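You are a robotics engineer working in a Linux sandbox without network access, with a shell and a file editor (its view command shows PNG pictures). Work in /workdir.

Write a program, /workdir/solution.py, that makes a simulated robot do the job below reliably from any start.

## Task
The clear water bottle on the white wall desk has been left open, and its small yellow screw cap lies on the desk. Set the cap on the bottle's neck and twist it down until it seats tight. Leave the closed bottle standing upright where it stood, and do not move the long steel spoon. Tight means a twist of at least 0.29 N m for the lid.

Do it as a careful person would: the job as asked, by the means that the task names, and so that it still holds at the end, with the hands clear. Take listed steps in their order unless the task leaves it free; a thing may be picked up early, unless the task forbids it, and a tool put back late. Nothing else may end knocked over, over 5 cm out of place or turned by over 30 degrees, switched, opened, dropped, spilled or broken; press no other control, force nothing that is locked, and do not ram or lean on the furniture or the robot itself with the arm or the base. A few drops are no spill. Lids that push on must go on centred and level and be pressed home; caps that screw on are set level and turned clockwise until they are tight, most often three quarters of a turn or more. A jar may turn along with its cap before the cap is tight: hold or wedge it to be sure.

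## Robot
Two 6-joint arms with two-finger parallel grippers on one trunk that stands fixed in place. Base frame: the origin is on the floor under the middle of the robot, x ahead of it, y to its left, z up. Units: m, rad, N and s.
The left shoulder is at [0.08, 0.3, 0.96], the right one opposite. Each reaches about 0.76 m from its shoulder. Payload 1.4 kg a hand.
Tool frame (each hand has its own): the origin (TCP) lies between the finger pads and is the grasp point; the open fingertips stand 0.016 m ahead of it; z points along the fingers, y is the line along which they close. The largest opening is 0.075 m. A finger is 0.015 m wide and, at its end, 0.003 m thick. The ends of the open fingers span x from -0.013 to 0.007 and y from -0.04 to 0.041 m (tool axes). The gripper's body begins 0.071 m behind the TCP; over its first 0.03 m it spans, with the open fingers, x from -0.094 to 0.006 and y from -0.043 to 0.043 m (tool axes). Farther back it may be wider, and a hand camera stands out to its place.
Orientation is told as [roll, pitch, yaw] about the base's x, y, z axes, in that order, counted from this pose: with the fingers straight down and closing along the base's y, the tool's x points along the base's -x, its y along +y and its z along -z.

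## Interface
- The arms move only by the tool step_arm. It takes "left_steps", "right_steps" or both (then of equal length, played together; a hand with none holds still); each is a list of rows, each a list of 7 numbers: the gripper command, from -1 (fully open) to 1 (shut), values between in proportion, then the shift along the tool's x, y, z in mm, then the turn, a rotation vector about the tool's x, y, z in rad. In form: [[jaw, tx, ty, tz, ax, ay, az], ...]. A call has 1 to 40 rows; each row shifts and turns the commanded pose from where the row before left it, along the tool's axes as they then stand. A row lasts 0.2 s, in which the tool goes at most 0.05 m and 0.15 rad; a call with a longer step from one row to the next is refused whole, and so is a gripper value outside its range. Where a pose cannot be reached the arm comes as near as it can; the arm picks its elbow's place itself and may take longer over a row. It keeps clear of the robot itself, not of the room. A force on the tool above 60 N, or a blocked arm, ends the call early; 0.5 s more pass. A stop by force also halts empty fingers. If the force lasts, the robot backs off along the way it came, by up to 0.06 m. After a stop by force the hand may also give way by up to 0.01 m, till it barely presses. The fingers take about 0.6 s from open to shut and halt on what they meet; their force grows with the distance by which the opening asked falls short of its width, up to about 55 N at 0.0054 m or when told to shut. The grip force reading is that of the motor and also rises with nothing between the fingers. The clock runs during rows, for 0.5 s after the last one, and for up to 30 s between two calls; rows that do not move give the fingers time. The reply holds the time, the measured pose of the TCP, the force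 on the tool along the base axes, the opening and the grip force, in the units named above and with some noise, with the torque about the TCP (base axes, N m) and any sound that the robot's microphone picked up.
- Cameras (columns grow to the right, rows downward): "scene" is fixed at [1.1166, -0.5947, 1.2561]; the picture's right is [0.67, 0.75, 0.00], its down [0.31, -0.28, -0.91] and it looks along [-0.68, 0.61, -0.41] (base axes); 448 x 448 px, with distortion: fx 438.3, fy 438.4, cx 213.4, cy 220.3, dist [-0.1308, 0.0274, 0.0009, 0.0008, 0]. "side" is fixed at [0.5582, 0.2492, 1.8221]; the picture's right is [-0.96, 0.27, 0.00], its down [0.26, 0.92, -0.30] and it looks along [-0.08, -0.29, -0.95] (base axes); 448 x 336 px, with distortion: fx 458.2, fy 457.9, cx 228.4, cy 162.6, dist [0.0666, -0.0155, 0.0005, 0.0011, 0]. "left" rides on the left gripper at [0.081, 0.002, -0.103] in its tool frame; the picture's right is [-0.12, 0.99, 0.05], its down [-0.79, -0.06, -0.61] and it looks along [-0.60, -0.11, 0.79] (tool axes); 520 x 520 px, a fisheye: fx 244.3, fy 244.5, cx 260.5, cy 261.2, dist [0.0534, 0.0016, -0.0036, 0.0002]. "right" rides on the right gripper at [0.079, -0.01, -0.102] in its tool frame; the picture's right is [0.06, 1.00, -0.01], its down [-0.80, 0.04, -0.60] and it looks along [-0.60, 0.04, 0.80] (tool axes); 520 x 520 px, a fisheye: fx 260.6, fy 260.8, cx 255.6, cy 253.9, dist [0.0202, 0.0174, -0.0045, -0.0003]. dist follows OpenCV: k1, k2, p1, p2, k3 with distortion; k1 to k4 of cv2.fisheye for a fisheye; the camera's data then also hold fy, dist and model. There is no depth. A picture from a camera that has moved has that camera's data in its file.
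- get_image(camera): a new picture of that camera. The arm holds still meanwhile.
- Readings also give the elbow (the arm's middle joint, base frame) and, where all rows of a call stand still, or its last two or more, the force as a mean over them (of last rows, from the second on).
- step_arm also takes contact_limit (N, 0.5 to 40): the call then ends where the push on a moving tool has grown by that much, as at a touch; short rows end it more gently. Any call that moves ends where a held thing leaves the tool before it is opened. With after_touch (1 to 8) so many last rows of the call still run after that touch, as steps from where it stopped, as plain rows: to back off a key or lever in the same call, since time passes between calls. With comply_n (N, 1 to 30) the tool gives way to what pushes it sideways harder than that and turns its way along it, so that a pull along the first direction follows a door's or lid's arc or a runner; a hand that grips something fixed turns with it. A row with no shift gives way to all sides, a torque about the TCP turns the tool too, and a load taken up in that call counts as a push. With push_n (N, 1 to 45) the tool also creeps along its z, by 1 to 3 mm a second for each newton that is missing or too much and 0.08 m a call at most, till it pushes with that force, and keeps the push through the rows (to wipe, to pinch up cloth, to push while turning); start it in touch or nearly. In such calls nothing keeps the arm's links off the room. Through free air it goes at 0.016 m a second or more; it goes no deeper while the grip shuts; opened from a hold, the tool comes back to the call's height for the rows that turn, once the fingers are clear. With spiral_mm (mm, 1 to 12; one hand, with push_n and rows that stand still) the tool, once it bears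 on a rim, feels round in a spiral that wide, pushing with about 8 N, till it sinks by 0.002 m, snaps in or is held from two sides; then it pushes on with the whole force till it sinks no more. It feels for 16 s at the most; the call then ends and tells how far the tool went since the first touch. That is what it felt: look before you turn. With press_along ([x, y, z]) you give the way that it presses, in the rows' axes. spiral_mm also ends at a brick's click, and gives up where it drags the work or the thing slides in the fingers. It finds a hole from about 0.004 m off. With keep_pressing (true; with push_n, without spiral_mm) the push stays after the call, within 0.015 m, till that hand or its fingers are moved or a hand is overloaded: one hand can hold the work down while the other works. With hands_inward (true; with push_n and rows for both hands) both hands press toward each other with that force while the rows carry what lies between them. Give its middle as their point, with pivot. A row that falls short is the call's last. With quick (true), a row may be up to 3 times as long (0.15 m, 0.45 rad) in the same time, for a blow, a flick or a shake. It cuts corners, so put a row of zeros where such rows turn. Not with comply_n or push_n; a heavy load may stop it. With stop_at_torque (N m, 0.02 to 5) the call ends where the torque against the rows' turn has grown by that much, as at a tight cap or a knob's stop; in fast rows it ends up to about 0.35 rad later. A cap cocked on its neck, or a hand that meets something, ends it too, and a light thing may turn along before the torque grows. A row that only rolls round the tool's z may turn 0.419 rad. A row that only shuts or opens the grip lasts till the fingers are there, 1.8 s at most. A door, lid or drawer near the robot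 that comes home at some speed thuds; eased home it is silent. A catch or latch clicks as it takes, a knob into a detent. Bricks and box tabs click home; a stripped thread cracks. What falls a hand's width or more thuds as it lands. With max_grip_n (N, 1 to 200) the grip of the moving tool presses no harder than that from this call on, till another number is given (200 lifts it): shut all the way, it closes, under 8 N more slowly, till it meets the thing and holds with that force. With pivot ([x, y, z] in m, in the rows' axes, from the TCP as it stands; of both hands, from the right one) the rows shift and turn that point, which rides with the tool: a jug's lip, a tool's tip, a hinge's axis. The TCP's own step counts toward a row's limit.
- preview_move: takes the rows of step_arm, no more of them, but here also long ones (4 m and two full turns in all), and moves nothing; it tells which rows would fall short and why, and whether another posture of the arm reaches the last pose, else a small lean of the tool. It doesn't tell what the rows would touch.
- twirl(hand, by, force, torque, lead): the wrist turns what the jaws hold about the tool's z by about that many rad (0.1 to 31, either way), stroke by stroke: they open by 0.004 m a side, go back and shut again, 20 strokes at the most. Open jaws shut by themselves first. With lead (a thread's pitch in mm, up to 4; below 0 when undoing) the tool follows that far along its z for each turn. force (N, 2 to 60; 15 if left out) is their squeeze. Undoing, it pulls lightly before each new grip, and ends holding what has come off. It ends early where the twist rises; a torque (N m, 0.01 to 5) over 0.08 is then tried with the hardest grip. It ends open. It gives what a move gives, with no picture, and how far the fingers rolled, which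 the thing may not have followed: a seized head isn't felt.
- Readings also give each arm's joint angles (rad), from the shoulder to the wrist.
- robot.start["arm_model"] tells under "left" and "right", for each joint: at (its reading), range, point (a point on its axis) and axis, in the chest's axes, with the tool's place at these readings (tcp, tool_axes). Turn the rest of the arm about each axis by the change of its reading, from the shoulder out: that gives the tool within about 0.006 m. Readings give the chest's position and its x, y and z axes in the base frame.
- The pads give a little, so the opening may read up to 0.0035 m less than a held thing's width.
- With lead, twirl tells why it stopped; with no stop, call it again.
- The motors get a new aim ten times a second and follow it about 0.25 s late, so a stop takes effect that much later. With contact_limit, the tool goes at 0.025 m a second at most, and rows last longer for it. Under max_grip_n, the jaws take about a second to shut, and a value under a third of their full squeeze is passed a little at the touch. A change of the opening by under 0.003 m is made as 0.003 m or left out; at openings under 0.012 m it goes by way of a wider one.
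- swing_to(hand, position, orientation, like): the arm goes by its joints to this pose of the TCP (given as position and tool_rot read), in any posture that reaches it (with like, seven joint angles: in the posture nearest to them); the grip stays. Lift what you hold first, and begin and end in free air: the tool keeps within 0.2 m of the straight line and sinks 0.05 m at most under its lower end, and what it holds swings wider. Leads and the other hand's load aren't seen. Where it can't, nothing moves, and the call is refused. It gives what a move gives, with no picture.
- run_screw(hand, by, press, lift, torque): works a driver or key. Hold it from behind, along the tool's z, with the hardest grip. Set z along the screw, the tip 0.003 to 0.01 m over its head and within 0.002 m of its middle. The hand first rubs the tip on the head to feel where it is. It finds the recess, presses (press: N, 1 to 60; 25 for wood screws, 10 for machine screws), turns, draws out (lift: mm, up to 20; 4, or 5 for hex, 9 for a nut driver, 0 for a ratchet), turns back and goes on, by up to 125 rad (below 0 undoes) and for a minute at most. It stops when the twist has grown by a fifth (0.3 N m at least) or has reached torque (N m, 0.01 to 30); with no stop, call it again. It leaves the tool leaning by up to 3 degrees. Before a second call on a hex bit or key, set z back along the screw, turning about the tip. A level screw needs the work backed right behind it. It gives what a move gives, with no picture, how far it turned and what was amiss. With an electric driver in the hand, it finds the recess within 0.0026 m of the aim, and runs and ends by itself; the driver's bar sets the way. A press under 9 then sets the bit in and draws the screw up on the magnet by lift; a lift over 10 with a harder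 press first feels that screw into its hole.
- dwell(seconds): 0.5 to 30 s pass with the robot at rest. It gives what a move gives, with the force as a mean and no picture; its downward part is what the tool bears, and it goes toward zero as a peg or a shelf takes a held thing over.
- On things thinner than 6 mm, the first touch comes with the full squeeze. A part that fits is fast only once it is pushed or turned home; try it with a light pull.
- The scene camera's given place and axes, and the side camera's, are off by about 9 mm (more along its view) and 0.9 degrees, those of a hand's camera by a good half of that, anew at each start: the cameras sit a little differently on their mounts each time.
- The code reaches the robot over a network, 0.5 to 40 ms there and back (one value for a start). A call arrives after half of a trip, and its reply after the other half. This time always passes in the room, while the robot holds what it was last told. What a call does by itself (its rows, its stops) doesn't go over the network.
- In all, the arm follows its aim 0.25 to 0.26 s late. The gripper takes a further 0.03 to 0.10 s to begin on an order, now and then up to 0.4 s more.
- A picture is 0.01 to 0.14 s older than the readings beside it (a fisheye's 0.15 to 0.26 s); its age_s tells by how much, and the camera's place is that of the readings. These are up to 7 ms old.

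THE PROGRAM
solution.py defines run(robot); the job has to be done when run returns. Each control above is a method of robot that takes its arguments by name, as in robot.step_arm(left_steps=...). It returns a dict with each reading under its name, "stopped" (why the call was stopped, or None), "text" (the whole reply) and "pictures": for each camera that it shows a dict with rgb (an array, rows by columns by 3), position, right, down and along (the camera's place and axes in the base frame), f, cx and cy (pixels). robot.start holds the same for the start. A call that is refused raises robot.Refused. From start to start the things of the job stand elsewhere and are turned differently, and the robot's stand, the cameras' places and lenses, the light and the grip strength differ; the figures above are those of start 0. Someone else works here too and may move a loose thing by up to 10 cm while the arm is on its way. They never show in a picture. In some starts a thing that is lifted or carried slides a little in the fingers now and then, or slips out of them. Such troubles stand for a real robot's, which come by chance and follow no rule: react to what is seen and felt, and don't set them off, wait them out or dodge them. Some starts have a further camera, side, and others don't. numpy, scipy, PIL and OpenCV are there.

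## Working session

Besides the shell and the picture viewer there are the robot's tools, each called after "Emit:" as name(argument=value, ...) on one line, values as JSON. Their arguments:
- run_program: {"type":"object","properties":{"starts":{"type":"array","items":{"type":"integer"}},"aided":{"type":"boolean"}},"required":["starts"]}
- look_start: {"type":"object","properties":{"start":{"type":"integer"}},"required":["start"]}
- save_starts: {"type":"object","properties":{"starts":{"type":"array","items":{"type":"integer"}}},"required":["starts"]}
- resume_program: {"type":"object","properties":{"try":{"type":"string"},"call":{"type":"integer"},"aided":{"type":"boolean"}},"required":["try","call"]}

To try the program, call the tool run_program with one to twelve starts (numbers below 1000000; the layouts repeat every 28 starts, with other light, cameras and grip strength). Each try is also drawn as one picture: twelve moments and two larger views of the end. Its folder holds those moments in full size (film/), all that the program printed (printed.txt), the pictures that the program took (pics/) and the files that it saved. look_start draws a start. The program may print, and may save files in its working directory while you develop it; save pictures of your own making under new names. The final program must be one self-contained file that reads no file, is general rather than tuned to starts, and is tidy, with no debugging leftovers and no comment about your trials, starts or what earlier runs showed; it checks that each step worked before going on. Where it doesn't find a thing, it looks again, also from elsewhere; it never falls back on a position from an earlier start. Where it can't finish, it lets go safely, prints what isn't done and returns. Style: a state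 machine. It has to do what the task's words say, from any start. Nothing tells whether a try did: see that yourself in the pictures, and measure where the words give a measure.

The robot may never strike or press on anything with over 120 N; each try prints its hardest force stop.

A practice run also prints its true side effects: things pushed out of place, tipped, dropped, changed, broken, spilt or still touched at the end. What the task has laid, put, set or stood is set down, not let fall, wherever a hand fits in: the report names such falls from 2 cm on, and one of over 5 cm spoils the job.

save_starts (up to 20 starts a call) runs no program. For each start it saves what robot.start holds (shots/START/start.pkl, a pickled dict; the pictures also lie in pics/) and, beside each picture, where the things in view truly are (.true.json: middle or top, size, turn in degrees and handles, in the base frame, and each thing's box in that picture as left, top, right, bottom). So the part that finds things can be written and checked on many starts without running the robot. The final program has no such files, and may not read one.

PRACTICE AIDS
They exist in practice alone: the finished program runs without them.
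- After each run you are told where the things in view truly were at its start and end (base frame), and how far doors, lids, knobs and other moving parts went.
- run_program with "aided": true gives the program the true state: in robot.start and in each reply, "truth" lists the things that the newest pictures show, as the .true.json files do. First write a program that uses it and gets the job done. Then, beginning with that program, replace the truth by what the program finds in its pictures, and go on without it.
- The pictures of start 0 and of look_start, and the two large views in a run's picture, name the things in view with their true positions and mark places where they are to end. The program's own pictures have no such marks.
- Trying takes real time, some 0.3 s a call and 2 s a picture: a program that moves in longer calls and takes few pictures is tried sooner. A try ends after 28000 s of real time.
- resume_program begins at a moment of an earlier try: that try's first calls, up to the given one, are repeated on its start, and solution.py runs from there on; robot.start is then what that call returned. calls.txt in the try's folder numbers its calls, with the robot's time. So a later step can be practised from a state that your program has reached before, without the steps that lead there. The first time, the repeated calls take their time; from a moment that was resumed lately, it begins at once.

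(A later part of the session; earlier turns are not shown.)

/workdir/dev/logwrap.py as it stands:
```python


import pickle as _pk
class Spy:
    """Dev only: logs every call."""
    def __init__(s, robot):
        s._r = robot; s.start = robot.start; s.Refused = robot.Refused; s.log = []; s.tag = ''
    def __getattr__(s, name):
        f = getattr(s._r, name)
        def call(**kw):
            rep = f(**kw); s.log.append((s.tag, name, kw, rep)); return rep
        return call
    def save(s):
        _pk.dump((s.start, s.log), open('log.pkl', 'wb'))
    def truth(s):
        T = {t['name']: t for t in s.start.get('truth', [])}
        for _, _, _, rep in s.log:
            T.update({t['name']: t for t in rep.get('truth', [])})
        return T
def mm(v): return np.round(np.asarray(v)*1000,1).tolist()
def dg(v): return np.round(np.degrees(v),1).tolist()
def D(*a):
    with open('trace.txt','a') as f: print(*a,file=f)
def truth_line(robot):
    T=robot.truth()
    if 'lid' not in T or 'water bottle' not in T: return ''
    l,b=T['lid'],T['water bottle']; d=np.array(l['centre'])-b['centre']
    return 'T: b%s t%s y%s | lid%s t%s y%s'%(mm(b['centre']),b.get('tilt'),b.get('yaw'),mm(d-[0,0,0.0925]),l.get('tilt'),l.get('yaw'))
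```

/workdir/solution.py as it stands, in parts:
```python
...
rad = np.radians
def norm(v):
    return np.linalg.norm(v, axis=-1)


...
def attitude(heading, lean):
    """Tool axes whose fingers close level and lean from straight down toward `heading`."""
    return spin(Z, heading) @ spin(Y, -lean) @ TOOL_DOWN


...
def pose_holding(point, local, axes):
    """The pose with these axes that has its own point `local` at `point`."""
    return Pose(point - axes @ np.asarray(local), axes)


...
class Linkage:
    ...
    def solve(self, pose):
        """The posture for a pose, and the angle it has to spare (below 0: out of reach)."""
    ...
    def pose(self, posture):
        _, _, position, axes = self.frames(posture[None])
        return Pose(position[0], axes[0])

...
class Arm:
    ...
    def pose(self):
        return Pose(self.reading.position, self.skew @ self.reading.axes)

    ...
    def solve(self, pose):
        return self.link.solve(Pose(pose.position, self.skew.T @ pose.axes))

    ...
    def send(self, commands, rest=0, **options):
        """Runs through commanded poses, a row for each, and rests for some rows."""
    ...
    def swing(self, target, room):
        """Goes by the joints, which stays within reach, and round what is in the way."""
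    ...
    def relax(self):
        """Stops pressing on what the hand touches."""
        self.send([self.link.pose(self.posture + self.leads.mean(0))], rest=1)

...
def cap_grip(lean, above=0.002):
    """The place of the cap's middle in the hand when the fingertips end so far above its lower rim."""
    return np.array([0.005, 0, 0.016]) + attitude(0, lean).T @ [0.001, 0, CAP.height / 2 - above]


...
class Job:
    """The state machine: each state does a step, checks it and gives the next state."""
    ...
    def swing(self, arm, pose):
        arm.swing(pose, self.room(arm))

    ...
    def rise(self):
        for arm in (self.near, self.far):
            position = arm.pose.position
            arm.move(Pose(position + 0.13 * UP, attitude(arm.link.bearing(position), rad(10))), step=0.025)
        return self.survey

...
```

```bash
cd /workdir && cat dev/parts/p8_job*
```

```text
# ------------------------------------------------------------------ the job

# where the left hand looks over the desk from (the right one: mirrored): position, heading and lean
LOOKOUTS = [([0.37, 0.27, 1.08], rad(-20), rad(38)), ([0.36, 0.11, 1.08], rad(0), rad(28)),
            ([0.38, 0.38, 1.08], rad(-38), rad(28))]
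NARROW = 0.048              # the opening round cap and neck
ON_RIM, SET_ON, SCREWED_ON = MOUTH + CAP.height / 2, 0.0132, 0.010      # the cap's middle over the ring
TIGHT = 0.45                # N m over the twist that the running thread and the joints' friction show


def nearer(guess, seen, eye):
    """A better guess: a picture tells the direction well and the distance roughly."""
    return eye + unit(seen - eye) * (norm(seen - eye) + norm(guess - eye)) / 2


class Job:
    """The state machine: each state does a step, checks it and gives the next state."""

    def __init__(self, robot):
        self.near, self.far = Arm(robot, "left"), Arm(robot, "right")
        self.ring = self.cap = self.bare = None     # as the near hand sees them
        self.stood = None                           # where the ring was before the bottle was moved
        self.capped = self.tight = False
        self.turned, self.twists = 0.0, []

    # -- helpers

    def room(self, arm):
        other = self.far if arm is self.near else self.near
        balls = other.balls(other.posture)
        if self.ring is None:
            return Room(balls, BALL_RADII, 0.0)
        bottle = room_round(self.ring)
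        return Room(np.vstack([balls, bottle.middles]), np.hstack([BALL_RADII, bottle.radii]), bottle.floor + 0.02)

    def swing(self, arm, pose):
        arm.swing(pose, self.room(arm))

    def go_to_lookout(self, arm, number=0):
        position, heading, lean = LOOKOUTS[number]
        self.swing(arm, Pose(np.array(position) * [1, arm.side, 1], attitude(heading * arm.side, lean)))

    def close_in(self, arm, locate, point, local, axes, gaps, tolerance):
        """Brings the hand's point `local` to a thing, along the fingers and looking again at each gap."""
        for gap in gaps:
            arm.move(pose_holding(point, local + gap * Z, axes), step=0.012 if gap else 0.006, free=gap > 0)
            point = locate(arm.look(), point)
        for _ in range(6):
            miss = point - arm.pose.place(local)
            D('  miss', mm(miss))  #D
            if np.all(np.abs(miss) < tolerance):
                arm.relax()
                return point
            arm.nudge(local, miss, [HEADING, SHOULDER, PITCH])
            point = locate(arm.look(), point)
        raise Trouble(f"the {arm.name} hand does not get to its grip")

    def see_cap(self, picture, guess, reach=0.012):
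        cap = fit_cap(picture, guess, radius=reach * picture.scale(guess))
        D('  cap', mm(cap.point - guess), round(cap.share, 2), dg(cap.axis[:2]))  #D
        if cap.share < 0.5 or norm(cap.point - guess) > 2 * reach:
            raise Trouble("the cap is not where it was")
        return cap.point

    def see_ring(self, picture, guess, reach=0.012):
        if self.capped:
            return self.see_cap(picture, guess + SCREWED_ON * UP, reach) - SCREWED_ON * UP
        ring = fit_ring(picture, guess, radius=reach * picture.scale(guess))
        D('  ring', mm(ring.point - guess), round(ring.share, 2))  #D
        if ring.share < 0.5:
            raise Trouble("the bottle is not where it was")
        return nearer(guess, ring.point, picture.position)

    def carry_bottle(self, goal):
        """Takes the bottle by its top, carries it low over the desk without turning it and stands it down."""
        arm, heading = self.near, self.near.link.bearing((self.ring + goal) / 2)
        height = SCREWED_ON if self.capped else NECK_HEIGHT
        at = lambda ring, lean, gap=0.0: pose_holding(ring + height * UP, NECK_GRIP + gap * Z, attitude(heading, lean))
        lean = least_lean(arm, lambda lean: [at(ring + [0.008, 0, 1.5 * LIFT], lean, gap)
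                                             for ring in (self.ring, goal) for gap in (0, STANDOFF)], rad(32))
        D('carry', mm(goal - self.ring), dg(lean))  #D
        self.swing(arm, at(self.ring, lean, STANDOFF))
        ring = self.see_ring(arm.look(), self.ring, 0.025)
        axes = attitude(heading, lean)
        ring = self.close_in(arm, self.see_ring, ring, NECK_GRIP + axes.T @ (-height * UP), axes, (0.04, 0.015, 0), 0.003)
        self.ring = ring
        if self.stood is None:
            self.stood = ring
        arm.shut(35)
        D('  width', arm.width)  #D
        if not 0.02 < arm.width < 0.036:
            raise Trouble("the fingers missed the bottle's neck")
        held = arm.pose.local(self.see_ring(arm.look(), ring))
        goal = np.array([*goal[:2], ring[2]])
        for place in (ring, goal):
            arm.move(pose_holding(place + (LIFT + 0.004) * UP, held, axes), free=False)
            self.ring = self.see_ring(arm.look(), arm.pose.place(held))
            held = arm.pose.local(self.ring)
            D('  carried', mm(self.ring - place), arm.force, self.tr())  #D
        for depth in (0.006, 0.014, 0.022):
            arm.move(pose_holding(goal - depth * UP, held, axes), step=0.005, free=False)
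            D('  down', mm(arm.pose.place(held) - goal), arm.force, self.tr())  #D
            if arm.pose.place(held)[2] > goal[2] - depth + 0.005:
                break
        self.ring = arm.pose.place(held)
        arm.relax()
        arm.open()
        arm.move(arm.pose.shifted(-STANDOFF * axes[:, 2]))

    def gauge(self):
        """Where the held cap is from the ring, as both hands see it."""
        weights, pulls = np.zeros((3, 3)), np.zeros(3)
        offset = None
        for arm in (self.near, self.far):
            picture = arm.look()
            if arm is self.near:
                cap = fit_cap(picture, arm.pose.place(self.held), radius=8)
                ring = fit_ring(picture, self.ring, radius=12, cap=cap)
                self.held = arm.pose.local(nearer(arm.pose.place(self.held), cap.point, picture.position))
                point, guess = nearer(self.ring, ring.point, picture.position), self.ring
                offset = arm.pose.place(self.held) - point
                capn = cap  #D
            else:
                cap = fit_cap(picture, self.far_ring + offset, radius=8)
                ring = fit_ring(picture, self.far_ring, radius=5, cap=cap)
                point = self.far_ring = eye_depth(self.far_ring, ring.point, picture.position)
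            ray = unit(cap.point - picture.position)
            across = np.eye(3) - np.outer(ray, ray)
            weights += across
            pulls += across @ (picture.position - point)
            D('   ', arm.name, mm(across @ (picture.position - point)), round(cap.share, 2), round(ring.share, 2), dg(cap.axis[:2]))  #D
        offset = np.linalg.solve(weights, pulls)
        self.ring = self.near.pose.place(self.held) - offset
        D('  gauge', mm(offset), self.tr())  #D
        return offset

    # -- states

    def rise(self):
        for arm in (self.near, self.far):
            position = arm.pose.position
            arm.move(Pose(position + 0.13 * UP, attitude(arm.link.bearing(position), rad(10))), step=0.025)
        return self.survey

    def survey(self):
        sightings = []

        def look_from(arm, number):
            self.go_to_lookout(arm, number)
            picture = arm.look()
            bottle = find_bottle(picture)
            if bottle is not None:
                cap = None if self.capped else find_cap(picture, bottle)
                aside = None if cap is None else (cap - bottle.ring) @ tipping(bottle.axis)
                sightings.append((bottle, norm(bottle.ring - picture.position), aside, bare_desk(picture, bottle, cap)))
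                D(' sight', arm.name, number, mm(bottle.ring), round(bottle.match, 2), None if cap is None else mm(aside))  #D

        for arm in (self.near, self.far):
            look_from(arm, 0)
        if sightings:
            self.near, self.far = sorted((self.near, self.far), key=lambda arm: arm.link.distance(sightings[0][0].ring))
        for arm in (self.near, self.far):
            for number in range(1, len(LOOKOUTS)):
                look_from(arm, number)
            asides = [aside for _, _, aside, _ in sightings if aside is not None]
            if asides or sightings and self.capped:
                break
            self.go_to_lookout(arm)
        else:
            raise Trouble("the cap is not to be seen" if sightings else "the bottle is not to be seen")
        self.ring = min(sightings, key=lambda sighting: sighting[1])[0].ring
        self.cap = self.ring + np.median(asides, axis=0) if asides else None
        self.bare = np.any([bare for *_, bare in sightings], axis=0)
        self.surveyed = self.ring
        return self.study

    def study(self):
        arm, heading = self.near, self.near.link.bearing(self.ring)
        view = lambda lean: [pose_holding(self.ring, 0.135 * Z, attitude(heading, lean))]
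        self.swing(arm, view(least_lean(arm, view, rad(32)))[0])
        picture = arm.look()
        bottle = fit_bottle(picture, self.ring, 0.04)
        D(' study', mm(bottle.ring - self.ring), round(bottle.match, 2), dg(bottle.axis[:2]), self.tr())  #D
        if bottle.match < 0.4:
            raise Trouble("the bottle is not where it was")
        cap = find_cap(picture, bottle)
        levelled = arm.level_by(bottle.axis)
        ring = levelled(bottle.ring)
        if self.stood is None:
            self.cap = self.cap + ring - self.ring
            self.surveyed = ring
        if cap is not None:
            D('  cap', mm(levelled(cap) - self.cap))  #D
            self.cap = levelled(cap)
        self.ring = ring
        return self.plan

    def plan(self):
        bare = ndimage.shift(self.bare, (self.surveyed - self.ring)[:2] / CELL, order=0)
        self.place, self.heading, self.lean = plan_work(self.near, self.far, self.ring, self.cap, bare)
        D(' plan', mm(self.ring), mm(self.cap), mm(self.place - self.ring), dg(self.heading - self.near.link.bearing(self.cap)), dg(self.lean))  #D
        return self.shift_bottle if norm(self.place - self.ring) > 0 else self.pick_cap

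    def shift_bottle(self):
        self.carry_bottle(self.place)
        return self.study

    def pick_cap(self):
        arm, axes, grip = self.near, attitude(self.heading, self.lean), cap_grip(self.lean)
        self.swing(arm, pose_holding(self.cap, grip + STANDOFF * Z, axes))
        self.cap = self.see_cap(arm.look(), self.cap, 0.025)
        arm.open(NARROW)
        self.cap = self.close_in(arm, self.see_cap, self.cap, grip, axes, (0.035, 0.012, 0), 0.002)
        arm.shut(25)
        self.held = arm.pose.local(self.cap)
        arm.move(arm.pose.shifted(-STANDOFF * axes[:, 2]))
        D('  width', arm.width)  #D
        if not 0.026 < arm.width < 0.035:
            raise Trouble("the fingers missed the cap")
        self.held = arm.pose.local(self.see_cap(arm.look(), arm.pose.place(self.held), 0.006))
        D('  held', mm(self.held - grip))  #D
        return self.seat_cap

    def seat_cap(self):
        near, far = self.near, self.far
        axes = attitude(headings(near, far, self.ring)[1], self.lean)
        over = lambda height: pose_holding(self.ring + height * UP, self.held, axes)
        self.swing(near, over(0.04).shifted(-0.05 * axes[:, 2]))
        picture = near.look()
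        ring = fit_ring(picture, self.ring, radius=30, cap=fit_cap(picture, near.pose.place(self.held), radius=8))
        D('  ring', mm(ring.point - self.ring), round(ring.share, 2))  #D
        if ring.share < 0.5:
            raise Trouble("the bottle is not where it was")
        self.ring = nearer(self.ring, ring.point, picture.position)
        self.swing(far, pose_holding(self.ring + 0.01 * UP, WATCH_GAP * Z, attitude(far.link.bearing(self.ring), WATCH_LEAN)))
        bottle = fit_bottle(far.look(), self.ring, 0.035)
        D('  far', mm(bottle.ring - self.ring), round(bottle.match, 2), dg(bottle.axis[:2]))  #D
        if bottle.match < 0.4:
            raise Trouble("the bottle is not where it was")
        self.far_ring = far.level_by(bottle.axis)(bottle.ring)
        near.move(over(ON_RIM + 0.016))
        self.gauge()
        for attempt in range(6):
            near.move(over(ON_RIM + 0.005), step=0.004)
            offset = self.gauge()
            for _ in range(6):
                if norm(offset[:2]) < 0.0008:
                    break
                if offset[2] > ON_RIM + 0.003 + 0.6 * offset @ level(near.link.bearing(self.ring)):
                    near.nudge(self.held, -offset * [1, 1, np.nan], [HEADING, PITCH])
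                else:
                    near.nudge(self.held, (ON_RIM + 0.005) * UP - offset, [HEADING, SHOULDER, PITCH])
                offset = self.gauge()
            near.nudge(self.held, np.array([np.nan, np.nan, SET_ON - 0.004 - offset[2]]), [SHOULDER], free=False)
            offset = self.gauge()
            if offset[2] < (SET_ON + ON_RIM) / 2 and norm(offset[:2]) < 0.0025:
                self.capped = True
                return self.hold_bottle
            near.nudge(self.held, np.array([np.nan, np.nan, 0.014]), [SHOULDER], free=False)
        raise Trouble("the cap does not go onto the neck")

    def hold_bottle(self):
        arm = self.far
        axes = attitude(arm.link.bearing(self.far_ring), HOLD_LEAN)

        def see_body(picture, guess):
            bottle = fit_body(picture, Bottle(guess - HOLD_HEIGHT * UP, UP))
            D('  body', mm(bottle.at(HOLD_HEIGHT) - guess), round(bottle.match, 2), dg(bottle.axis[:2]))  #D
            if bottle.match < 0.35:
                raise Trouble("the bottle is not where it was")
            return bottle.at(HOLD_HEIGHT)

        self.close_in(arm, see_body, self.far_ring + HOLD_HEIGHT * UP, np.zeros(3), axes, (0.11, 0.06, 0.03, 0), [0.0035, 0.0035, 0.006])
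        arm.shut(35)
        D('  width', arm.width, self.tr())  #D
        if not 0.05 < arm.width < 0.068:
            raise Trouble("the fingers missed the bottle")
        return self.twist

    def twist(self):
        arm = self.near
        start, middle = arm.pose, arm.pose.place(self.held)
        heading = np.arctan2(start.axes[1, 2], start.axes[0, 2])
        angles = np.arange(0, heading - headings(arm, self.far, self.ring)[2], rad(4)) + rad(4)
        out = []  #D
        for angle in angles:
            arm.follow([start.turned(-part * UP, middle).shifted(-0.004 * UP) for part in (angle - rad(2), angle)],
                       rest=0, free=False)
            twist = (arm.moment + np.cross(arm.pose.position - middle, arm.force))[2]
            self.twists.append(twist)
            out.append('%.2f' % twist)  #D
            if twist > np.percentile(self.twists, 40) + TIGHT:
                self.tight = True
                break
        self.turned -= turn_of(arm.pose.axes @ start.axes.T)[2]
        D('  twist', *out, dg(self.turned), mm(arm.pose.place(self.held) - middle), arm.width, self.tr())  #D
        arm.relax()
        arm.open(NARROW)
        if self.tight:
            return self.let_go
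        if self.turned > rad(700):
            raise Trouble("the cap does not get tight")
        return self.regrip

    def regrip(self):
        arm, grip = self.near, cap_grip(self.lean)
        first = headings(arm, self.far, self.ring)[0]
        cap = self.see_cap(arm.look(), arm.pose.place(self.held), 0.006)
        heading = np.arctan2(arm.pose.axes[1, 2], arm.pose.axes[0, 2])
        arm.follow([pose_holding(cap, grip, attitude(heading + (first - heading) * share, self.lean))
                    for share in eased(10)])
        locate = lambda picture, guess: nearer(guess, self.see_cap(picture, guess, 0.008), picture.position)
        cap = self.close_in(arm, locate, locate(arm.look(), cap), grip, attitude(first, self.lean), (), 0.0025)
        arm.shut(45)
        self.held = arm.pose.local(cap)
        self.ring = cap - SCREWED_ON * UP
        if not 0.027 < arm.width < 0.035:
            raise Trouble("the fingers missed the cap")
        return self.twist

    def let_go(self):
        self.near.open()
        self.near.move(self.near.pose.shifted(0.02 * UP - 0.07 * self.near.pose.axes[:, 2]))
        self.far.relax()
        self.far.open()
        self.far.move(self.far.pose.shifted(-0.11 * level(self.far.link.bearing(self.ring))))
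        self.go_to_lookout(self.far)
        return self.put_back if self.stood is not None else self.leave

    def put_back(self):
        self.carry_bottle(self.stood)
        return self.leave

    def leave(self):
        self.go_to_lookout(self.near)
        self.near.look()
        return None


def eye_depth(guess, seen, eye):
    return eye + unit(seen - eye) * norm(guess - eye)


def run(robot):
    robot = Spy(robot)  #D
    job = Job(robot)
    Job.tr = lambda self: truth_line(robot)  #D
    state = job.rise
    try:
        while state:
            robot.tag = state.__name__; D(state.__name__)  #D
            state = state()
    except Trouble as trouble:
        print("Not done:", trouble)
    finally:  #D
        robot.save()  #D
```

```bash
cd /workdir && ls runs | tail -8; cat dev/tr.sh; for s in 17 7 23; do echo == $s; cat runs/012_start$s/trace.txt | grep -v '^  cap\|^    ' | cut -c1-220; done; cat dev/t28.py
```

```text
010_start45
010_start6
010_start7
011_start17
011_start3
012_start17
012_start23
012_start7
#!/bin/bash
# tr.sh run start [grep -v pattern]
sed 's/, / /g; s/\.0\([] ]\)/\1/g' /workdir/runs/$(printf %03d $1)_start$2/trace.txt | grep -Ev "${3:-^ZZZ}"
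== 17
rise
survey
 sight left 0 [480.4, 297.0, 947.6] 0.83 [90.4, -191.5, -191.7]
 sight left 1 [461.5, 287.5, 936.7] 0.72 [93.0, -193.9, -191.9]
 sight left 2 [485.8, 309.1, 948.0] 0.73 [94.6, -186.6, -191.8]
study
 study [4.8, 0.6, 1.4] 0.81 [-2.5, 2.8] T: b[478.0, 300.0, 849.0] t0 y-83.0 | lid[81.0, -200.0, -192.5] t0 y-40.0
plan
 plan [480.2, 303.1, 946.0] [573.2, 111.2, 754.0] [0.0, 0.0, 0.0] 0.0 38.0
pick_cap
  miss [0.9, -0.2, -0.5]
  width 0.0309
  held [-0.4, -0.7, 0.7]
seat_cap
  ring [-4.0, 1.0, 0.9] 0.96
  far [-0.5, 4.6, 8.0] 0.5 [-2.7, -1.2]
  gauge [-1.0, 3.4, 33.4] T: b[478.0, 300.0, 849.0] t0 y-83.0 | lid[-1.0, 3.0, 34.5] t2 y-53.0
  gauge [-0.0, 0.5, 21.8] T: b[478.0, 300.0, 849.0] t0 y-83.0 | lid[0.0, 0.0, 22.5] t2 y-53.0
  gauge [0.0, 0.2, 12.6] T: b[478.0, 300.0, 850.0] t1 y-83.0 | lid[2.0, 2.0, 13.5] t1 y-52.0
hold_bottle
  body [1.6, 7.5, 3.5] 0.66 [-0.6, 0.3]
  body [-0.3, -0.3, 3.0] 0.62 [-0.8, 0.4]
  body [1.4, -0.2, 2.0] 0.43 [-1.0, 0.5]
  body [2.6, -3.5, 1.3] 0.53 [-0.7, 0.3]
  miss [2.2, -4.1, 0.8]
  body [-0.5, 0.1, 0.4] 0.5 [-1.1, 0.5]
  miss [-1.2, -1.8, 1.4]
  width 0.0605 T: b[478.0, 300.0, 850.0] t1 y-84.0 | lid[2.0, 2.0, 13.5] t2 y-52.0
twist
  twist 0.18 0.15 0.09 0.09 0.16 0.10 0.19 26.6 [-1.7, 1.3, -2.2] 0.0309 T: b[478.0, 300.0, 849.0] t1 y-83.0 | lid[1.0, 0.0, 14.5] t0 y-79.0
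regrip
  miss [1.5, -2.0, 0.5]
twist
  twist 0.08 0.11 0.15 0.13 0.15 0.11 0.13 0.12 0.21 0.14 0.11 0.15 0.11 0.13 81.3 [-2.7, 2.9, -4.3] 0.0306 T: b[479.0, 299.0, 849.0] t0 y-83.0 | lid[0.0, 0.0, 13.5] t0 y-133.0
regrip
  miss [2.5, -2.0, 3.5]
  miss [1.0, 0.4, 2.2]
twist
  twist 0.16 0.12 0.14 0.19 0.15 0.12 0.07 0.14 0.14 0.13 0.13 0.17 0.16 0.10 136.2 [-2.0, 4.1, -4.0] 0.0309 T: b[479.0, 299.0, 849.0] t0 y-83.0 | lid[0.0, 0.0, 12.5] t0 y173.0
regrip
  miss [1.5, -4.5, 1.7]
  miss [1.1, -0.6, -0.9]
twist
  twist 0.16 0.11 0.12 0.06 0.11 0.12 0.14 0.15 0.16 0.19 0.09 0.12 0.11 0.09 190.6 [-3.3, 3.7, -4.4] 0.0306 T: b[478.0, 299.0, 849.0] t0 y-83.0 | lid[0.0, 0.0, 12.5] t1 y120.0
regrip
  miss [0.8, -6.0, 2.3]
  miss [0.5, -0.7, 1.9]
twist
  twist 0.15 0.11 0.12 0.15 0.10 0.19 0.16 0.11 0.14 0.11 0.19 0.21 0.17 0.14 244.9 [-3.5, 3.2, -4.3] 0.0306 T: b[478.0, 299.0, 849.0] t0 y-83.0 | lid[0.0, 0.0, 11.5] t1 y66.0
regrip
  miss [3.6, -5.7, 4.8]
  miss [1.0, -0.6, 1.3]
twist
  twist 0.12 0.15 0.14 0.14 0.17 0.21 0.17 0.34 1.00 276.9 [-0.1, 2.1, -2.0] 0.0306 T: b[480.0, 299.0, 849.0] t1 y-85.0 | lid[0.0, -1.0, 11.5] t0 y35.0
let_go
leave
== 7
rise
survey
 sight left 0 [586.9, 88.6, 928.7] 0.67 None
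 sight right 0 [612.3, 104.5, 946.3] 0.64 [55.4, -57.5, -191.6]
 sight left 1 [580.9, 100.4, 929.6] 0.81 [54.6, -49.7, -192.0]
 sight left 2 [595.1, 81.1, 926.2] 0.63 None
study
 study [-1.2, -6.7, 3.9] 0.79 [2.1, 1.6] T: b[579.0, 96.0, 844.0] t0 y-77.0 | lid[59.0, -50.0, -192.5] t0 y-50.0
plan
 plan [583.8, 96.8, 935.1] [638.8, 43.2, 743.3] [-30.0, 90.0, 0.0] 36.0 45.0
shift_bottle
carry [-30.0, 90.0, 0.0] 34.0
  ring [-1.6, 0.1, 1.0] 1.0
  ring [1.9, -0.0, -0.9] 1.0
  ring [1.2, -0.4, -0.9] 0.99
  ring [1.1, -0.2, -0.2] 0.99
  miss [-0.1, -0.3, 0.7]
  width 0.0262
  ring [0.8, -0.8, -0.2] 0.77
  ring [-0.3, 0.3, 0.2] 0.77
  carried [-9.2, 3.2, 1.4] [-8.8  2.8 -6.8] T: b[567.0, 101.0, 845.0] t2 y-77.0 | lid[71.0, -55.0, -193.5] t0 y-50.0
  ring [-0.4, 0.2, -0.1] 0.82
  carried [-9.6, 3.1, 0.9] [ 6.  -2.2 -2.6] T: b[536.0, 190.0, 845.0] t1 y-77.0 | lid[102.0, -144.0, -193.5] t0 y-50.0
  down [-0.1, -1.4, 0.4] [ 4.  -0.9  2.7] T: b[542.0, 188.0, 846.0] t4 y-76.0 | lid[96.0, -142.0, -194.5] t0 y-50.0
study
 study [-16.2, 6.7, -0.0] 0.8 [-0.1, -0.1] T: b[533.0, 192.0, 844.0] t0 y-77.0 | lid[105.0, -146.0, -192.5] t0 y-50.0
plan
 plan [537.2, 191.8, 935.0] [646.7, 47.4, 742.2] [0.0, 0.0, 0.0] 0.0 38.0
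pick_cap
  miss [-0.0, 0.6, -0.8]
  width 0.0304
  held [2.6, 0.2, -0.2]
seat_cap
  ring [-1.6, -0.4, -0.5] 1.0
  far [-5.4, 0.7, 8.3] 0.49 [1.9, -4.9]
  gauge [1.8, 1.1, 33.7] T: b[533.0, 192.0, 844.0] t0 y-77.0 | lid[2.0, 1.0, 34.5] t0 y-69.0
  gauge [0.5, -0.4, 20.4] T: b[533.0, 192.0, 844.0] t0 y-77.0 | lid[0.0, 0.0, 22.5] t0 y-69.0
  gauge [-0.3, -0.1, 12.6] T: b[534.0, 191.0, 845.0] t0 y-77.0 | lid[1.0, 0.0, 13.5] t0 y-69.0
hold_bottle
  body [2.5, 3.4, 2.8] 0.79 [0.2, -0.2]
  body [-0.5, 5.4, 4.8] 0.75 [0.0, 0.0]
  body [-4.5, -4.8, 1.0] 0.58 [0.4, -0.3]
  body [4.5, 6.0, 3.3] 0.5 [0.0, 0.0]
  miss [3.5, 5.2, 2.2]
  body [7.7, 4.8, 8.3] 0.46 [3.7, -3.5]
  miss [9.9, 9.7, 7.3]
  body [-7.2, -5.7, -7.0] 0.6 [0.8, -0.8]
  miss [2.1, 2.1, -7.2]
  body [0.4, 0.2, -1.0] 0.59 [0.8, -0.8]
  miss [3.8, 3.2, -1.1]
  body [-0.1, 0.1, -0.0] 0.58 [0.8, -0.8]
  miss [3.7, 3.2, -1.1]
  body [0.1, -0.1, -0.0] 0.57 [1.1, -1.1]
  miss [3.9, 3.1, -1.1]
  body [1.3, -2.2, -0.6] 0.57 [1.1, -1.1]
== 23
rise
survey
 sight left 0 [759.3, 119.2, 968.3] 0.66 [-67.9, -61.6, -192.4]
 sight left 1 [738.6, 115.1, 961.0] 0.66 [-70.8, -60.9, -191.9]
 sight left 2 [758.0, 128.8, 958.2] 0.57 [-68.7, -57.0, -190.7]
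study
 study [8.1, 6.7, 2.3] 0.8 [-3.4, 1.2] T: b[733.0, 126.0, 847.0] t0 y29.0 | lid[-71.0, -59.0, -192.5] t0 y-47.0
plan
 plan [741.2, 123.8, 956.7] [672.6, 62.9, 764.8] [-160.0, 80.0, 0.0] 36.0 48.0
shift_bottle
carry [-160.0, 80.0, 0.0] 64.0
  ring [1.4, -6.5, 1.8] 0.92
  ring [-8.8, 1.7, -0.3] 1.0
  ring [-5.0, 1.4, 0.2] 0.78
  ring [-2.1, 2.2, -0.0] 0.75
  miss [-1.2, 1.2, -0.7]
  width 0.0255
  ring [-1.7, -0.5, 0.4] 0.75
  ring [11.7, -1.9, 2.0] 0.82
  carried [1.7, 2.1, 5.4] [-9.   3.4 -3.8] T: b[721.0, 129.0, 848.0] t4 y29.0 | lid[-59.0, -62.0, -193.5] t0 y-47.0
  ring [-0.5, -0.5, -0.5] 0.88
  carried [-9.2, 0.5, 1.0] [ 4.5 -1.2 -2.5] T: b[563.0, 208.0, 848.0] t2 y29.0 | lid[99.0, -141.0, -193.5] t0 y-47.0
  down [1.4, -0.8, -0.2] [-1.7 -0.2  3.7] T: b[576.0, 206.0, 848.0] t2 y30.0 | lid[86.0, -139.0, -193.5] t0 y-47.0
study
 study [-6.0, 1.1, -10.2] 0.71 [-0.2, -0.4] T: b[572.0, 205.0, 847.0] t0 y30.0 | lid[90.0, -138.0, -192.5] t0 y-47.0
plan
 plan [576.1, 203.4, 948.3] [668.2, 66.1, 755.0] [0.0, 0.0, 0.0] 24.0 42.0
pick_cap
  miss [4.5, 2.1, 0.4]
  miss [-1.9, 3.6, -1.8]
  miss [1.4, -0.5, 0.6]
  width 0.0307
  held [-1.8, 0.3, 0.6]
seat_cap
  ring [-0.7, -0.3, 0.7] 1.0
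  far [-4.3, 4.5, -2.3] 0.65 [0.2, -2.9]
  gauge [3.9, 2.7, 33.9] T: b[572.0, 205.0, 847.0] t0 y30.0 | lid[4.0, 3.0, 34.5] t0 y-94.0
  gauge [1.3, 1.7, 23.0] T: b[572.0, 205.0, 847.0] t0 y30.0 | lid[1.0, 2.0, 24.5] t1 y-94.0
  gauge [-3.1, 2.1, 19.8] T: b[572.0, 205.0, 847.0] t0 y30.0 | lid[-3.0, 3.0, 21.5] t1 y-93.0
  gauge [0.1, -0.4, 22.9] T: b[572.0, 205.0, 847.0] t0 y30.0 | lid[0.0, 0.0, 23.5] t0 y-94.0
  gauge [4.3, -1.3, 19.2] T: b[572.0, 205.0, 847.0] t0 y30.0 | lid[4.0, -1.0, 20.5] t0 y-94.0
  gauge [-1.4, -1.0, 23.7] T: b[572.0, 205.0, 847.0] t0 y30.0 | lid[-1.0, -1.0, 24.5] t1 y-94.0
  gauge [1.6, -1.2, 22.5] T: b[572.0, 205.0, 847.0] t0 y30.0 | lid[2.0, -1.0, 23.5] t0 y-94.0
  gauge [-0.9, -0.4, 22.6] T: b[572.0, 205.0, 847.0] t0 y30.0 | lid[-1.0, 0.0, 23.5] t1 y-94.0
  gauge [1.7, -0.4, 24.7] T: b[572.0, 205.0, 847.0] t0 y30.0 | lid[2.0, 0.0, 25.5] t0 y-94.0
  gauge [-2.4, 0.1, 23.8] T: b[572.0, 205.0, 847.0] t0 y30.0 | lid[-2.0, 1.0, 24.5] t1 y-94.0
  gauge [0.8, -0.1, 25.8] T: b[572.0, 205.0, 847.0] t0 y30.0 | lid[1.0, 1.0, 26.5] t0 y-94.0
  gauge [4.8, -0.5, 19.1] T: b[572.0, 205.0, 847.0] t0 y30.0 | lid[5.0, 0.0, 20.5] t0 y-94.0
  gauge [3.5, -0.1, 28.9] T: b[572.0, 205.0, 847.0] t0 y30.0 | lid[4.0, 0.0, 29.5] t0 y-94.0
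  gauge [0.7, 0.1, 26.7] T: b[572.0, 205.0, 847.0] t0 y30.0 | lid[1.0, 1.0, 27.5] t0 y-94.0
  gauge [0.1, -0.3, 12.5] T: b[572.0, 206.0, 847.0] t1 y30.0 | lid[2.0, 0.0, 14.5] t1 y-94.0
hold_bottle
  body [6.2, 10.4, 2.7] 0.77 [-0.8, 0.8]
  body [-2.0, 3.6, 5.0] 0.74 [-1.1, 1.1]
  body [-5.9, -8.8, 0.6] 0.59 [0.3, -0.3]
  body [8.4, 3.5, 3.4] 0.53 [0.2, -0.2]
  miss [6.7, 4.3, 2.7]
  body [0.7, -0.2, 0.7] 0.56 [0.3, -0.3]
  miss [4.9, 4.7, 0.5]
  body [0.3, 0.8, 0.5] 0.56 [0.0, 0.0]
  miss [5.2, 5.5, 1.1]
  body [-0.4, -0.6, -0.0] 0.59 [0.0, 0.0]
  miss [4.0, 5.3, -0.5]
  body [-2.7, 1.5, -0.2] 0.57 [0.0, 0.0]
  miss [3.5, 4.8, -1.1]
  body [-0.2, 1.2, 0.5] 0.57 [-0.3, 0.3]
  miss [3.8, 5.6, -0.6]
  body [0.1, -1.1, -0.5] 0.55 [0.5, -0.5]
from lib import *
import sys
def jac(k,q):
    p0=k.pose(q); J=[]
    for e in np.eye(6):
        p=k.pose(q+1e-5*e); J.append(np.r_[p.position-p0.position,turn_of(p.axes@p0.axes.T)]/1e-5)
    return np.array(J)
if __name__=='__main__':
 for run in map(int,sys.argv[1].split(',')):
  for s,(start,L) in logs(run).items():
    for h in ('left','right'):
        k=Linkage(start['arm_model'][h],np.array(start['chest position'])); cmd=toolpose(start,h); A=[];B=[]
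        for tag,name,kw,rep in L:
            if name=='step_arm' and h+'_steps' in kw:
                for r in kw[h+'_steps']: cmd=Pose(cmd.place(np.array(r[1:4])/1000),cmd.axes@turn(r[4:]))
                q=k.solve(toolpose(rep,h))[0]
                A.append(k.solve(cmd)[0]-q); B.append(-jac(k,q)@np.r_[rep[h+'_contact_force'],rep[h+'_moment']])
        A=np.array(A);B=np.array(B); out=[]
        for j in range(6):
            c=np.polyfit(A[:,j],B[:,j],1); out.append('k%5.1f off%5.2f r%.2f'%(c[0],np.degrees(-c[1]/c[0]),np.corrcoef(A[:,j],B[:,j])[0,1]))
        print(run,s,h[0],' | '.join(out))
```

```bash
cd /workdir/dev && cat v5.py && python v5.py 12 23 left seat_cap | cut -c1-200; ls -la ../runs/012_start17/; tail -3 ../runs/012_start17/calls.txt | cut -c1-200
```

```text
from lib import *
import sys
run=int(sys.argv[1]); s=int(sys.argv[2]); h=sys.argv[3]; tags=sys.argv[4].split(',')
start,L=logs(run)[s]; k=Linkage(start['arm_model'][h],np.array(start['chest position'])); cmd=toolpose(start,h); prev=k.solve(cmd)[0]
for tag,name,kw,rep in L:
    if name=='step_arm' and h+'_steps' in kw:
        for r in kw[h+'_steps']: cmd=Pose(cmd.place(np.array(r[1:4])/1000),cmd.axes@turn(r[4:]))
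        T=toolpose(rep,h); what='step%2d'%len(kw[h+'_steps'])
    elif name=='get_image' and kw['camera']==h:
        P0=Picture(start['pictures'][h]);T0=toolpose(start,h);P=Picture(rep['pictures'][h]); T=pose_holding(P.position,T0.local(P0.position),P.axes@P0.axes.T@T0.axes); what='look  '
    else: continue
    q=k.solve(T)[0]
    if tag in tags: print(tag[:6],what,'%.1f'%rep.get('time_s',0),'moved',np.round(np.degrees(q-prev),2),'lead',np.round(np.degrees(k.solve(cmd)[0]-q),2),mm(T.position))
    prev=q
seat_c step40 112.7 moved [ 22.35  30.78  -0.01 -30.31 -44.37 -55.92] lead [ 0.15 -0.65  0.89 -0.34 -0.44 -0.05] [537.3, 206.3, 1050.4]
seat_c step 6 114.4 moved [ 4.51 -3.09  1.69 -1.46 -3.83 -1.95] lead [ 0.1  -1.13  1.4  -0.98 -0.31  0.03] [545.9, 234.5, 1035.7]
seat_c look   0.0 moved [ 0.06 -0.01  0.01 -0.04 -0.02 -0.02] lead [ 0.05 -1.12  1.38 -0.94 -0.29  0.05] [545.9, 234.9, 1035.6]
seat_c step 9 125.3 moved [-3.07 -5.38 -1.48  7.62  1.67  2.45] lead [-0.28 -0.77 -0.24  0.61  0.54  0.71] [569.5, 210.1, 995.0]
seat_c look   0.0 moved [ 0.03  0.1  -0.14  0.11 -0.01  0.11] lead [-0.31 -0.86 -0.1   0.51  0.55  0.6 ] [569.3, 210.3, 995.2]
seat_c step 7 127.4 moved [-0.22  0.32 -2.53  1.95  0.24  0.42] lead [-0.34  1.21 -0.95  1.19  0.45  0.64] [566.9, 208.9, 985.5]
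seat_c look   0.0 moved [ 0.    0.01 -0.02  0.05  0.    0.06] lead [-0.35  1.19 -0.93  1.14  0.44  0.58] [567.0, 208.9, 985.6]
seat_c step 5 129.1 moved [-0.03  0.35 -0.86 -0.28  0.03  0.14] lead [-0.43  0.73 -0.08 -0.67  0.42  0.44] [562.6, 209.0, 982.5]
seat_c look   0.0 moved [ 0.02  0.03 -0.04  0.03  0.02  0.02] lead [-0.45  0.7  -0.03 -0.69  0.4   0.41] [562.6, 209.2, 982.5]
seat_c step 6 130.9 moved [-0.24  0.18 -0.15  1.12 -0.08  0.01] lead [-0.37  0.91  0.12  0.58  0.48  0.4 ] [565.5, 206.6, 985.4]
seat_c look   0.0 moved [ 0.01  0.05 -0.07  0.08  0.08  0.09] lead [-0.37  0.86  0.2   0.5   0.4   0.31] [565.5, 206.8, 985.4]
seat_c step 8 133.2 moved [-0.08 -0.92  0.15  0.9  -0.03  0.01] lead [-0.3  -1.57  0.05 -0.4   0.43  0.31] [569.5, 205.7, 980.3]
seat_c look   0.0 moved [ 0.03  0.01  0.05 -0.12  0.   -0.02] lead [-0.32 -1.58 -0.   -0.28  0.43  0.33] [569.3, 206.0, 980.5]
seat_c step 8 135.4 moved [-0.05  1.64 -0.2  -0.38 -0.   -0.02] lead [-0.28  0.82  0.19  0.1   0.43  0.34] [566.4, 205.8, 992.5]
seat_c step 6 137.2 moved [ 0.26 -0.66 -0.07 -0.69  0.03 -0.05] lead [ 0.06 -0.9   0.27 -0.54 -0.28 -0.12] [564.5, 208.4, 984.9]
seat_c look   0.0 moved [ 0.03  0.06 -0.07  0.1  -0.05  0.02] lead [ 0.03 -0.96  0.34 -0.64 -0.23 -0.13] [564.6, 208.5, 985.2]
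seat_c step 3 138.4 moved [ 0.04 -0.41  0.18  0.59  0.03 -0.02] lead [ 0.19 -0.55  0.16  0.41 -0.27 -0.12] [567.6, 208.7, 984.0]
seat_c look   0.0 moved [ 0.04  0.04 -0.06  0.01 -0.02 -0.02] lead [ 0.16 -0.59  0.22  0.4  -0.25 -0.09] [567.4, 209.0, 984.0]
seat_c step 5 140.1 moved [ 0.06  0.32 -0.05 -0.57 -0.01 -0.07] lead [ 0.23  0.89  0.27 -0.51 -0.23 -0.02] [565.2, 209.7, 985.2]
seat_c look   0.0 moved [ 0.03  0.04 -0.07  0.13  0.    0.05] lead [ 0.2   0.85  0.34 -0.63 -0.24 -0.07] [565.4, 209.9, 985.3]
seat_c step 3 141.3 moved [-0.04  0.17 -0.15  0.69  0.06  0.01] lead [ 0.24  0.68  0.49  0.07 -0.3  -0.08] [567.2, 209.6, 987.2]
seat_c look   0.0 moved [ 0.07  0.01  0.01  0.04 -0.08 -0.03] lead [ 0.17  0.67  0.49  0.03 -0.22 -0.06] [567.4, 210.0, 987.4]
seat_c step 3 142.6 moved [-0.04  0.2  -0.22 -0.84 -0.   -0.05] lead [ 0.21  0.47  0.7  -0.2  -0.22 -0.  ] [563.5, 210.0, 986.0]
seat_c look   0.0 moved [ 0.04 -0.02  0.08 -0.07  0.02  0.05] lead [ 0.17  0.49  0.62 -0.13 -0.24 -0.06] [563.6, 210.3, 986.2]
seat_c step 5 144.2 moved [-0.02 -0.06  0.19  0.68 -0.05 -0.  ] lead [ 0.19  0.55  0.43  0.26 -0.19 -0.05] [566.7, 209.8, 988.4]
seat_c look   0.0 moved [-0.01  0.09 -0.16  0.09  0.07  0.02] lead [ 0.2   0.46  0.6   0.17 -0.26 -0.08] [566.4, 209.9, 988.3]
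seat_c step 8 146.5 moved [ 0.05 -1.32  0.25  0.76 -0.27 -0.06] lead [ 0.15 -1.49  0.34 -0.6   0.01 -0.02] [570.5, 209.3, 980.3]
seat_c look   0.0 moved [ 0.02  0.03  0.02 -0.02  0.08  0.04] lead [ 0.13 -1.52  0.33 -0.57 -0.06 -0.06] [570.5, 209.7, 980.6]
seat_c step 8 148.8 moved [ 0.01  1.42  0.25 -0.51 -0.02 -0.06] lead [ 0.12  1.04  0.07 -0.06 -0.05 -0.  ] [569.0, 209.9, 993.5]
seat_c step 6 150.5 moved [-0.02 -0.84  0.93 -1.05 -0.08 -0.29] lead [ 0.13 -0.8   0.45 -0.53 -0.28 -0.06] [569.1, 209.7, 990.2]
seat_c look   0.0 moved [ 0.01  0.08 -0.12  0.07 -0.01  0.02] lead [ 0.13 -0.89  0.57 -0.59 -0.28 -0.08] [568.9, 209.7, 990.3]
seat_c step 5 152.1 moved [-0.05 -0.12  0.07 -0.73  0.03 -0.03] lead [ 0.17 -0.77  0.51 -0.65 -0.3  -0.05] [566.5, 209.6, 988.2]
seat_c look   0.0 moved [ 0.02  0.04 -0.04  0.01 -0.04  0.01] lead [ 0.15 -0.82  0.55 -0.67 -0.26 -0.06] [566.4, 209.7, 988.4]
seat_c step 8 154.4 moved [ 0.11 -1.59 -0.16  0.19 -0.11 -0.24] lead [ 0.04 -1.28  0.7  -0.86 -0.15  0.17] [567.3, 210.4, 974.2]
seat_c look   0.0 moved [-0.01  0.02 -0.01  0.07  0.07  0.08] lead [ 0.05 -1.3   0.71 -0.93 -0.23  0.1 ] [567.5, 210.5, 974.4]
total 34284
drwxr-xr-x  4 agent agent     4096 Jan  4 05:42 .
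drwxr-xr-x 41 agent agent     4096 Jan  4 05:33 ..
-rw-r--r--  1 agent agent     3570 Jan  1  1970 calls.txt
drwxr-xr-x  2 agent agent     4096 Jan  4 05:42 film
-rw-r--r--  1 agent agent  1096009 Jan  1  1970 film.png
-rw-r--r--  1 agent agent 33922208 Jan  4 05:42 log.pkl
drwxr-xr-x  2 agent agent     4096 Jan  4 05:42 pics
-rw-r--r--  1 agent agent        0 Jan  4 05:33 printed.txt
-rw-r--r--  1 agent agent    58102 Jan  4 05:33 solution.py
-rw-r--r--  1 agent agent     3544 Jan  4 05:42 trace.txt
174 236.2 s step_arm
175 240.7 s step_arm
176 240.7 s get_image
```

```bash
cd /workdir/dev && cat > e6.py <<'EOF'


def run(robot):
    robot = Spy(robot)
    job = Job(robot); arm = job.near
    try:
        job.rise()
        target = pose_holding(np.array([0.56, 0.21, 1.02]), cap_grip(rad(40)), attitude(rad(-35), rad(40)))
        job.swing(arm, target)
        arm.relax()
        for j in (3, 2, 1, 0):
            robot.tag = 'j%d' % j
            cmd = arm.link.solve(arm.command)[0]; q0 = arm.posture; p0 = arm.reading.position
            J = (arm.link.pose(q0 + 1e-4*np.eye(6)[j]).position - p0) * 1e4
            out = []
            for d in [1]*16 + [-1]*30 + [1]*14:
                cmd = cmd + d * rad(0.12) * np.eye(6)[j]
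                arm.send([arm.link.pose(cmd)], rest=0)
                out.append('%.2f' % np.degrees((arm.reading.position - p0) @ J / (J @ J)))
            D('joint', j, 'lever', mm(norm(J)), *out)
            D(' all', dg(arm.posture - q0))
    finally:
        robot.save()
EOF
cat parts/p*.py logwrap.py e6.py > ../solution.py; cat v4.py
```

```text
from lib import *
import sys
# v4.py run start tag cam idxlist zoom
run=int(sys.argv[1]); ims=[];lab=[]
k=float(sys.argv[2])
for spec in sys.argv[3:]:
    s,tagw,cam,idx=spec.split(':'); L=[x for x in calibrated(logs(run)[int(s)]) if x[0]==tagw and x[1]==cam]
    for i in (range(len(L)) if idx=='all' else map(int,idx.split(','))):
        tag,c,P,T,rep=L[i]
        if T is None or k==1: im=big(P,1); im=im if T is None else np.ascontiguousarray(im[::-1,::-1])
        else:
            far=tagw=='seat_cap' and abs(T.axes[2,2])<0.5
            im=crop(big(P,k*(1.5 if far else 1)),P.project(T.place([0.0,0,0.125 if far else 0.016]))*k*(1.5 if far else 1),380,380)
        ims.append(im); lab.append(f'{s} {tag} {c[0]}{i}')
mont(ims,min(4,len(ims)),'/workdir/m1.png',labels=lab)
```

Emit:
run_program(starts=[23,7])

```text
start 23: the program ran to its end; ended at 188 s after 244 calls; force stops 0; side effects: none; picture: runs/013_start23/film.png
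truly, at the start (base frame, m): water bottle middle [0.733, 0.126, 0.847], turned 29.0 degrees; long spoon middle [0.796, -0.081, 0.743], turned 33.0 degrees; lid middle [0.662, 0.067, 0.747], turned -47.0 degrees
truly, at the end (base frame, m): water bottle middle [0.733, 0.126, 0.847], turned 29.0 degrees; long spoon middle [0.796, -0.081, 0.743], turned 33.0 degrees; lid middle [0.662, 0.067, 0.747], turned -47.0 degrees

start 7: the program ran to its end; ended at 186 s after 244 calls; force stops 0; side effects: none; picture: runs/013_start7/film.png
truly, at the start (base frame, m): water bottle middle [0.579, 0.096, 0.844], turned -77.0 degrees; long spoon middle [0.766, -0.108, 0.74], turned 30.0 degrees; lid middle [0.638, 0.046, 0.744], turned -50.0 degrees
truly, at the end (base frame, m): water bottle middle [0.579, 0.096, 0.844], turned -77.0 degrees; long spoon middle [0.766, -0.108, 0.74], turned 30.0 degrees; lid middle [0.638, 0.046, 0.744], turned -50.0 degrees
```

```bash
cd /workdir && cat runs/013_start23/trace.txt; cat runs/013_start7/trace.txt
```

```text
joint 3 lever 240.7 0.01 0.25 0.22 0.24 0.33 0.31 0.28 0.29 1.11 1.11 1.11 1.11 1.53 1.50 1.48 1.86 1.47 1.14 1.15 1.15 1.15 1.01 1.01 1.05 0.56 0.61 0.66 0.66 0.66 0.01 -0.46 -0.46 -0.42 -0.39 -0.35 -0.34 -0.34 -1.02 -1.03 -1.01 -1.01 -1.06 -1.05 -1.24 -1.24 -1.20 -1.22 -1.22 -1.23 -1.23 -1.26 -0.90 -0.91 -0.91 -0.74 -0.73 -0.64 -0.64 -0.66 -0.64
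 all [0.0, -0.0, -0.3, -0.2, 0.0, 0.0]
joint 2 lever 388.3 0.32 0.32 0.30 0.93 1.20 1.25 1.26 1.44 1.40 1.53 1.83 1.83 2.39 2.38 2.38 2.37 2.37 2.20 2.07 1.52 1.56 1.55 1.51 1.19 1.18 0.95 0.92 0.91 0.54 0.48 0.50 0.39 -0.36 -0.28 -0.26 -0.23 -0.30 -0.87 -0.85 -0.86 -0.88 -0.86 -0.93 -1.17 -1.61 -1.63 -1.62 -1.65 -1.57 -1.26 -0.80 -0.72 -0.42 -0.43 -0.23 -0.00 0.06 0.18 0.19 0.35
 all [-0.1, -0.0, 0.1, 0.6, -0.1, -0.2]
joint 1 lever 484.5 0.01 0.01 0.07 0.06 0.06 0.05 0.22 0.36 0.34 0.54 0.72 0.73 0.99 0.97 1.05 1.35 1.31 1.29 1.27 1.30 1.30 1.29 1.31 1.30 1.23 1.23 1.18 1.01 0.95 0.95 0.80 0.82 0.32 0.34 0.31 0.14 -0.03 -0.24 -0.22 -0.61 -0.63 -0.61 -0.65 -0.80 -0.82 -1.25 -1.19 -1.14 -1.13 -1.13 -1.15 -1.17 -1.13 -1.13 -1.14 -1.14 -0.97 -0.98 -0.97 -0.86
 all [0.1, -1.0, 0.3, -0.2, -0.1, -0.1]
joint 0 lever 501.9 0.00 0.15 0.18 0.20 0.25 0.38 0.45 0.62 0.70 0.86 0.96 1.09 1.21 1.32 1.40 1.50 1.47 1.38 1.32 1.25 1.25 1.22 1.13 1.12 0.95 0.72 0.67 0.49 0.47 0.45 0.34 0.19 0.04 -0.11 -0.31 -0.32 -0.36 -0.47 -0.62 -0.83 -0.86 -1.00 -1.13 -1.27 -1.32 -1.41 -1.41 -1.32 -1.28 -1.21 -1.15 -1.08 -1.07 -0.94 -0.85 -0.69 -0.69 -0.56 -0.44 -0.38
 all [-0.4, 0.6, -0.2, 0.1, 0.2, 0.2]
joint 3 lever 240.8 0.01 0.03 0.03 0.03 0.61 0.61 0.62 0.62 0.76 1.17 1.16 1.16 1.19 1.46 1.45 1.45 1.45 1.45 1.16 1.17 0.88 0.87 0.83 0.84 0.81 0.81 0.09 0.09 -0.09 -0.08 -0.08 -0.17 -0.20 -0.21 -0.71 -0.54 -0.59 -0.60 -0.77 -0.77 -1.27 -1.26 -1.27 -1.27 -1.27 -1.27 -1.27 -1.27 -1.27 -1.30 -1.24 -0.74 -0.75 -0.75 -0.73 -0.73 -0.29 -0.32 -0.31 -0.30
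 all [0.0, 0.0, -0.1, -0.3, 0.1, -0.1]
joint 2 lever 388.9 0.18 0.16 0.50 0.50 0.73 0.72 0.93 1.06 1.11 1.21 1.57 1.55 1.52 2.00 1.96 1.96 1.96 1.96 1.96 1.44 1.52 1.20 1.20 1.01 1.03 0.68 0.69 0.53 0.52 -0.08 0.06 -0.05 -0.02 -0.27 -0.26 -0.27 -0.57 -0.87 -0.91 -0.93 -1.12 -1.12 -1.13 -1.57 -1.57 -1.71 -1.69 -1.75 -1.34 -1.02 -1.03 -0.94 -0.86 -0.82 -0.70 -0.37 -0.23 -0.21 -0.15 -0.13
 all [-0.0, 0.0, -0.3, 0.4, -0.2, -0.0]
joint 1 lever 485.7 0.15 0.25 0.19 0.19 0.28 0.26 0.26 0.27 0.57 0.59 0.63 0.82 0.83 0.85 0.89 1.08 1.05 1.09 1.05 1.02 1.00 1.01 1.01 0.95 0.96 0.97 0.96 0.98 0.79 0.70 0.64 0.66 0.70 0.54 0.44 0.34 0.05 -0.03 -0.22 -0.32 -0.32 -0.38 -0.86 -0.90 -0.92 -1.10 -1.13 -1.13 -1.08 -1.08 -0.89 -0.92 -0.90 -0.72 -0.76 -0.74 -0.77 -0.69 -0.68 -0.67
 all [-0.1, -0.9, 0.3, -0.0, 0.1, 0.0]
joint 0 lever 503.5 0.07 0.22 0.28 0.35 0.45 0.62 0.67 0.92 0.92 1.09 1.09 1.23 1.44 1.59 1.71 1.89 1.76 1.76 1.70 1.61 1.57 1.54 1.36 1.22 1.09 0.91 0.69 0.65 0.52 0.34 0.19 0.17 0.06 -0.10 -0.20 -0.25 -0.39 -0.52 -0.67 -0.81 -0.96 -0.97 -1.16 -1.29 -1.46 -1.60 -1.51 -1.45 -1.36 -1.32 -1.33 -1.14 -0.99 -0.82 -0.87 -0.68 -0.47 -0.33 -0.23 -0.09
 all [-0.0, 0.2, 0.4, -0.3, -0.1, 0.0]
```

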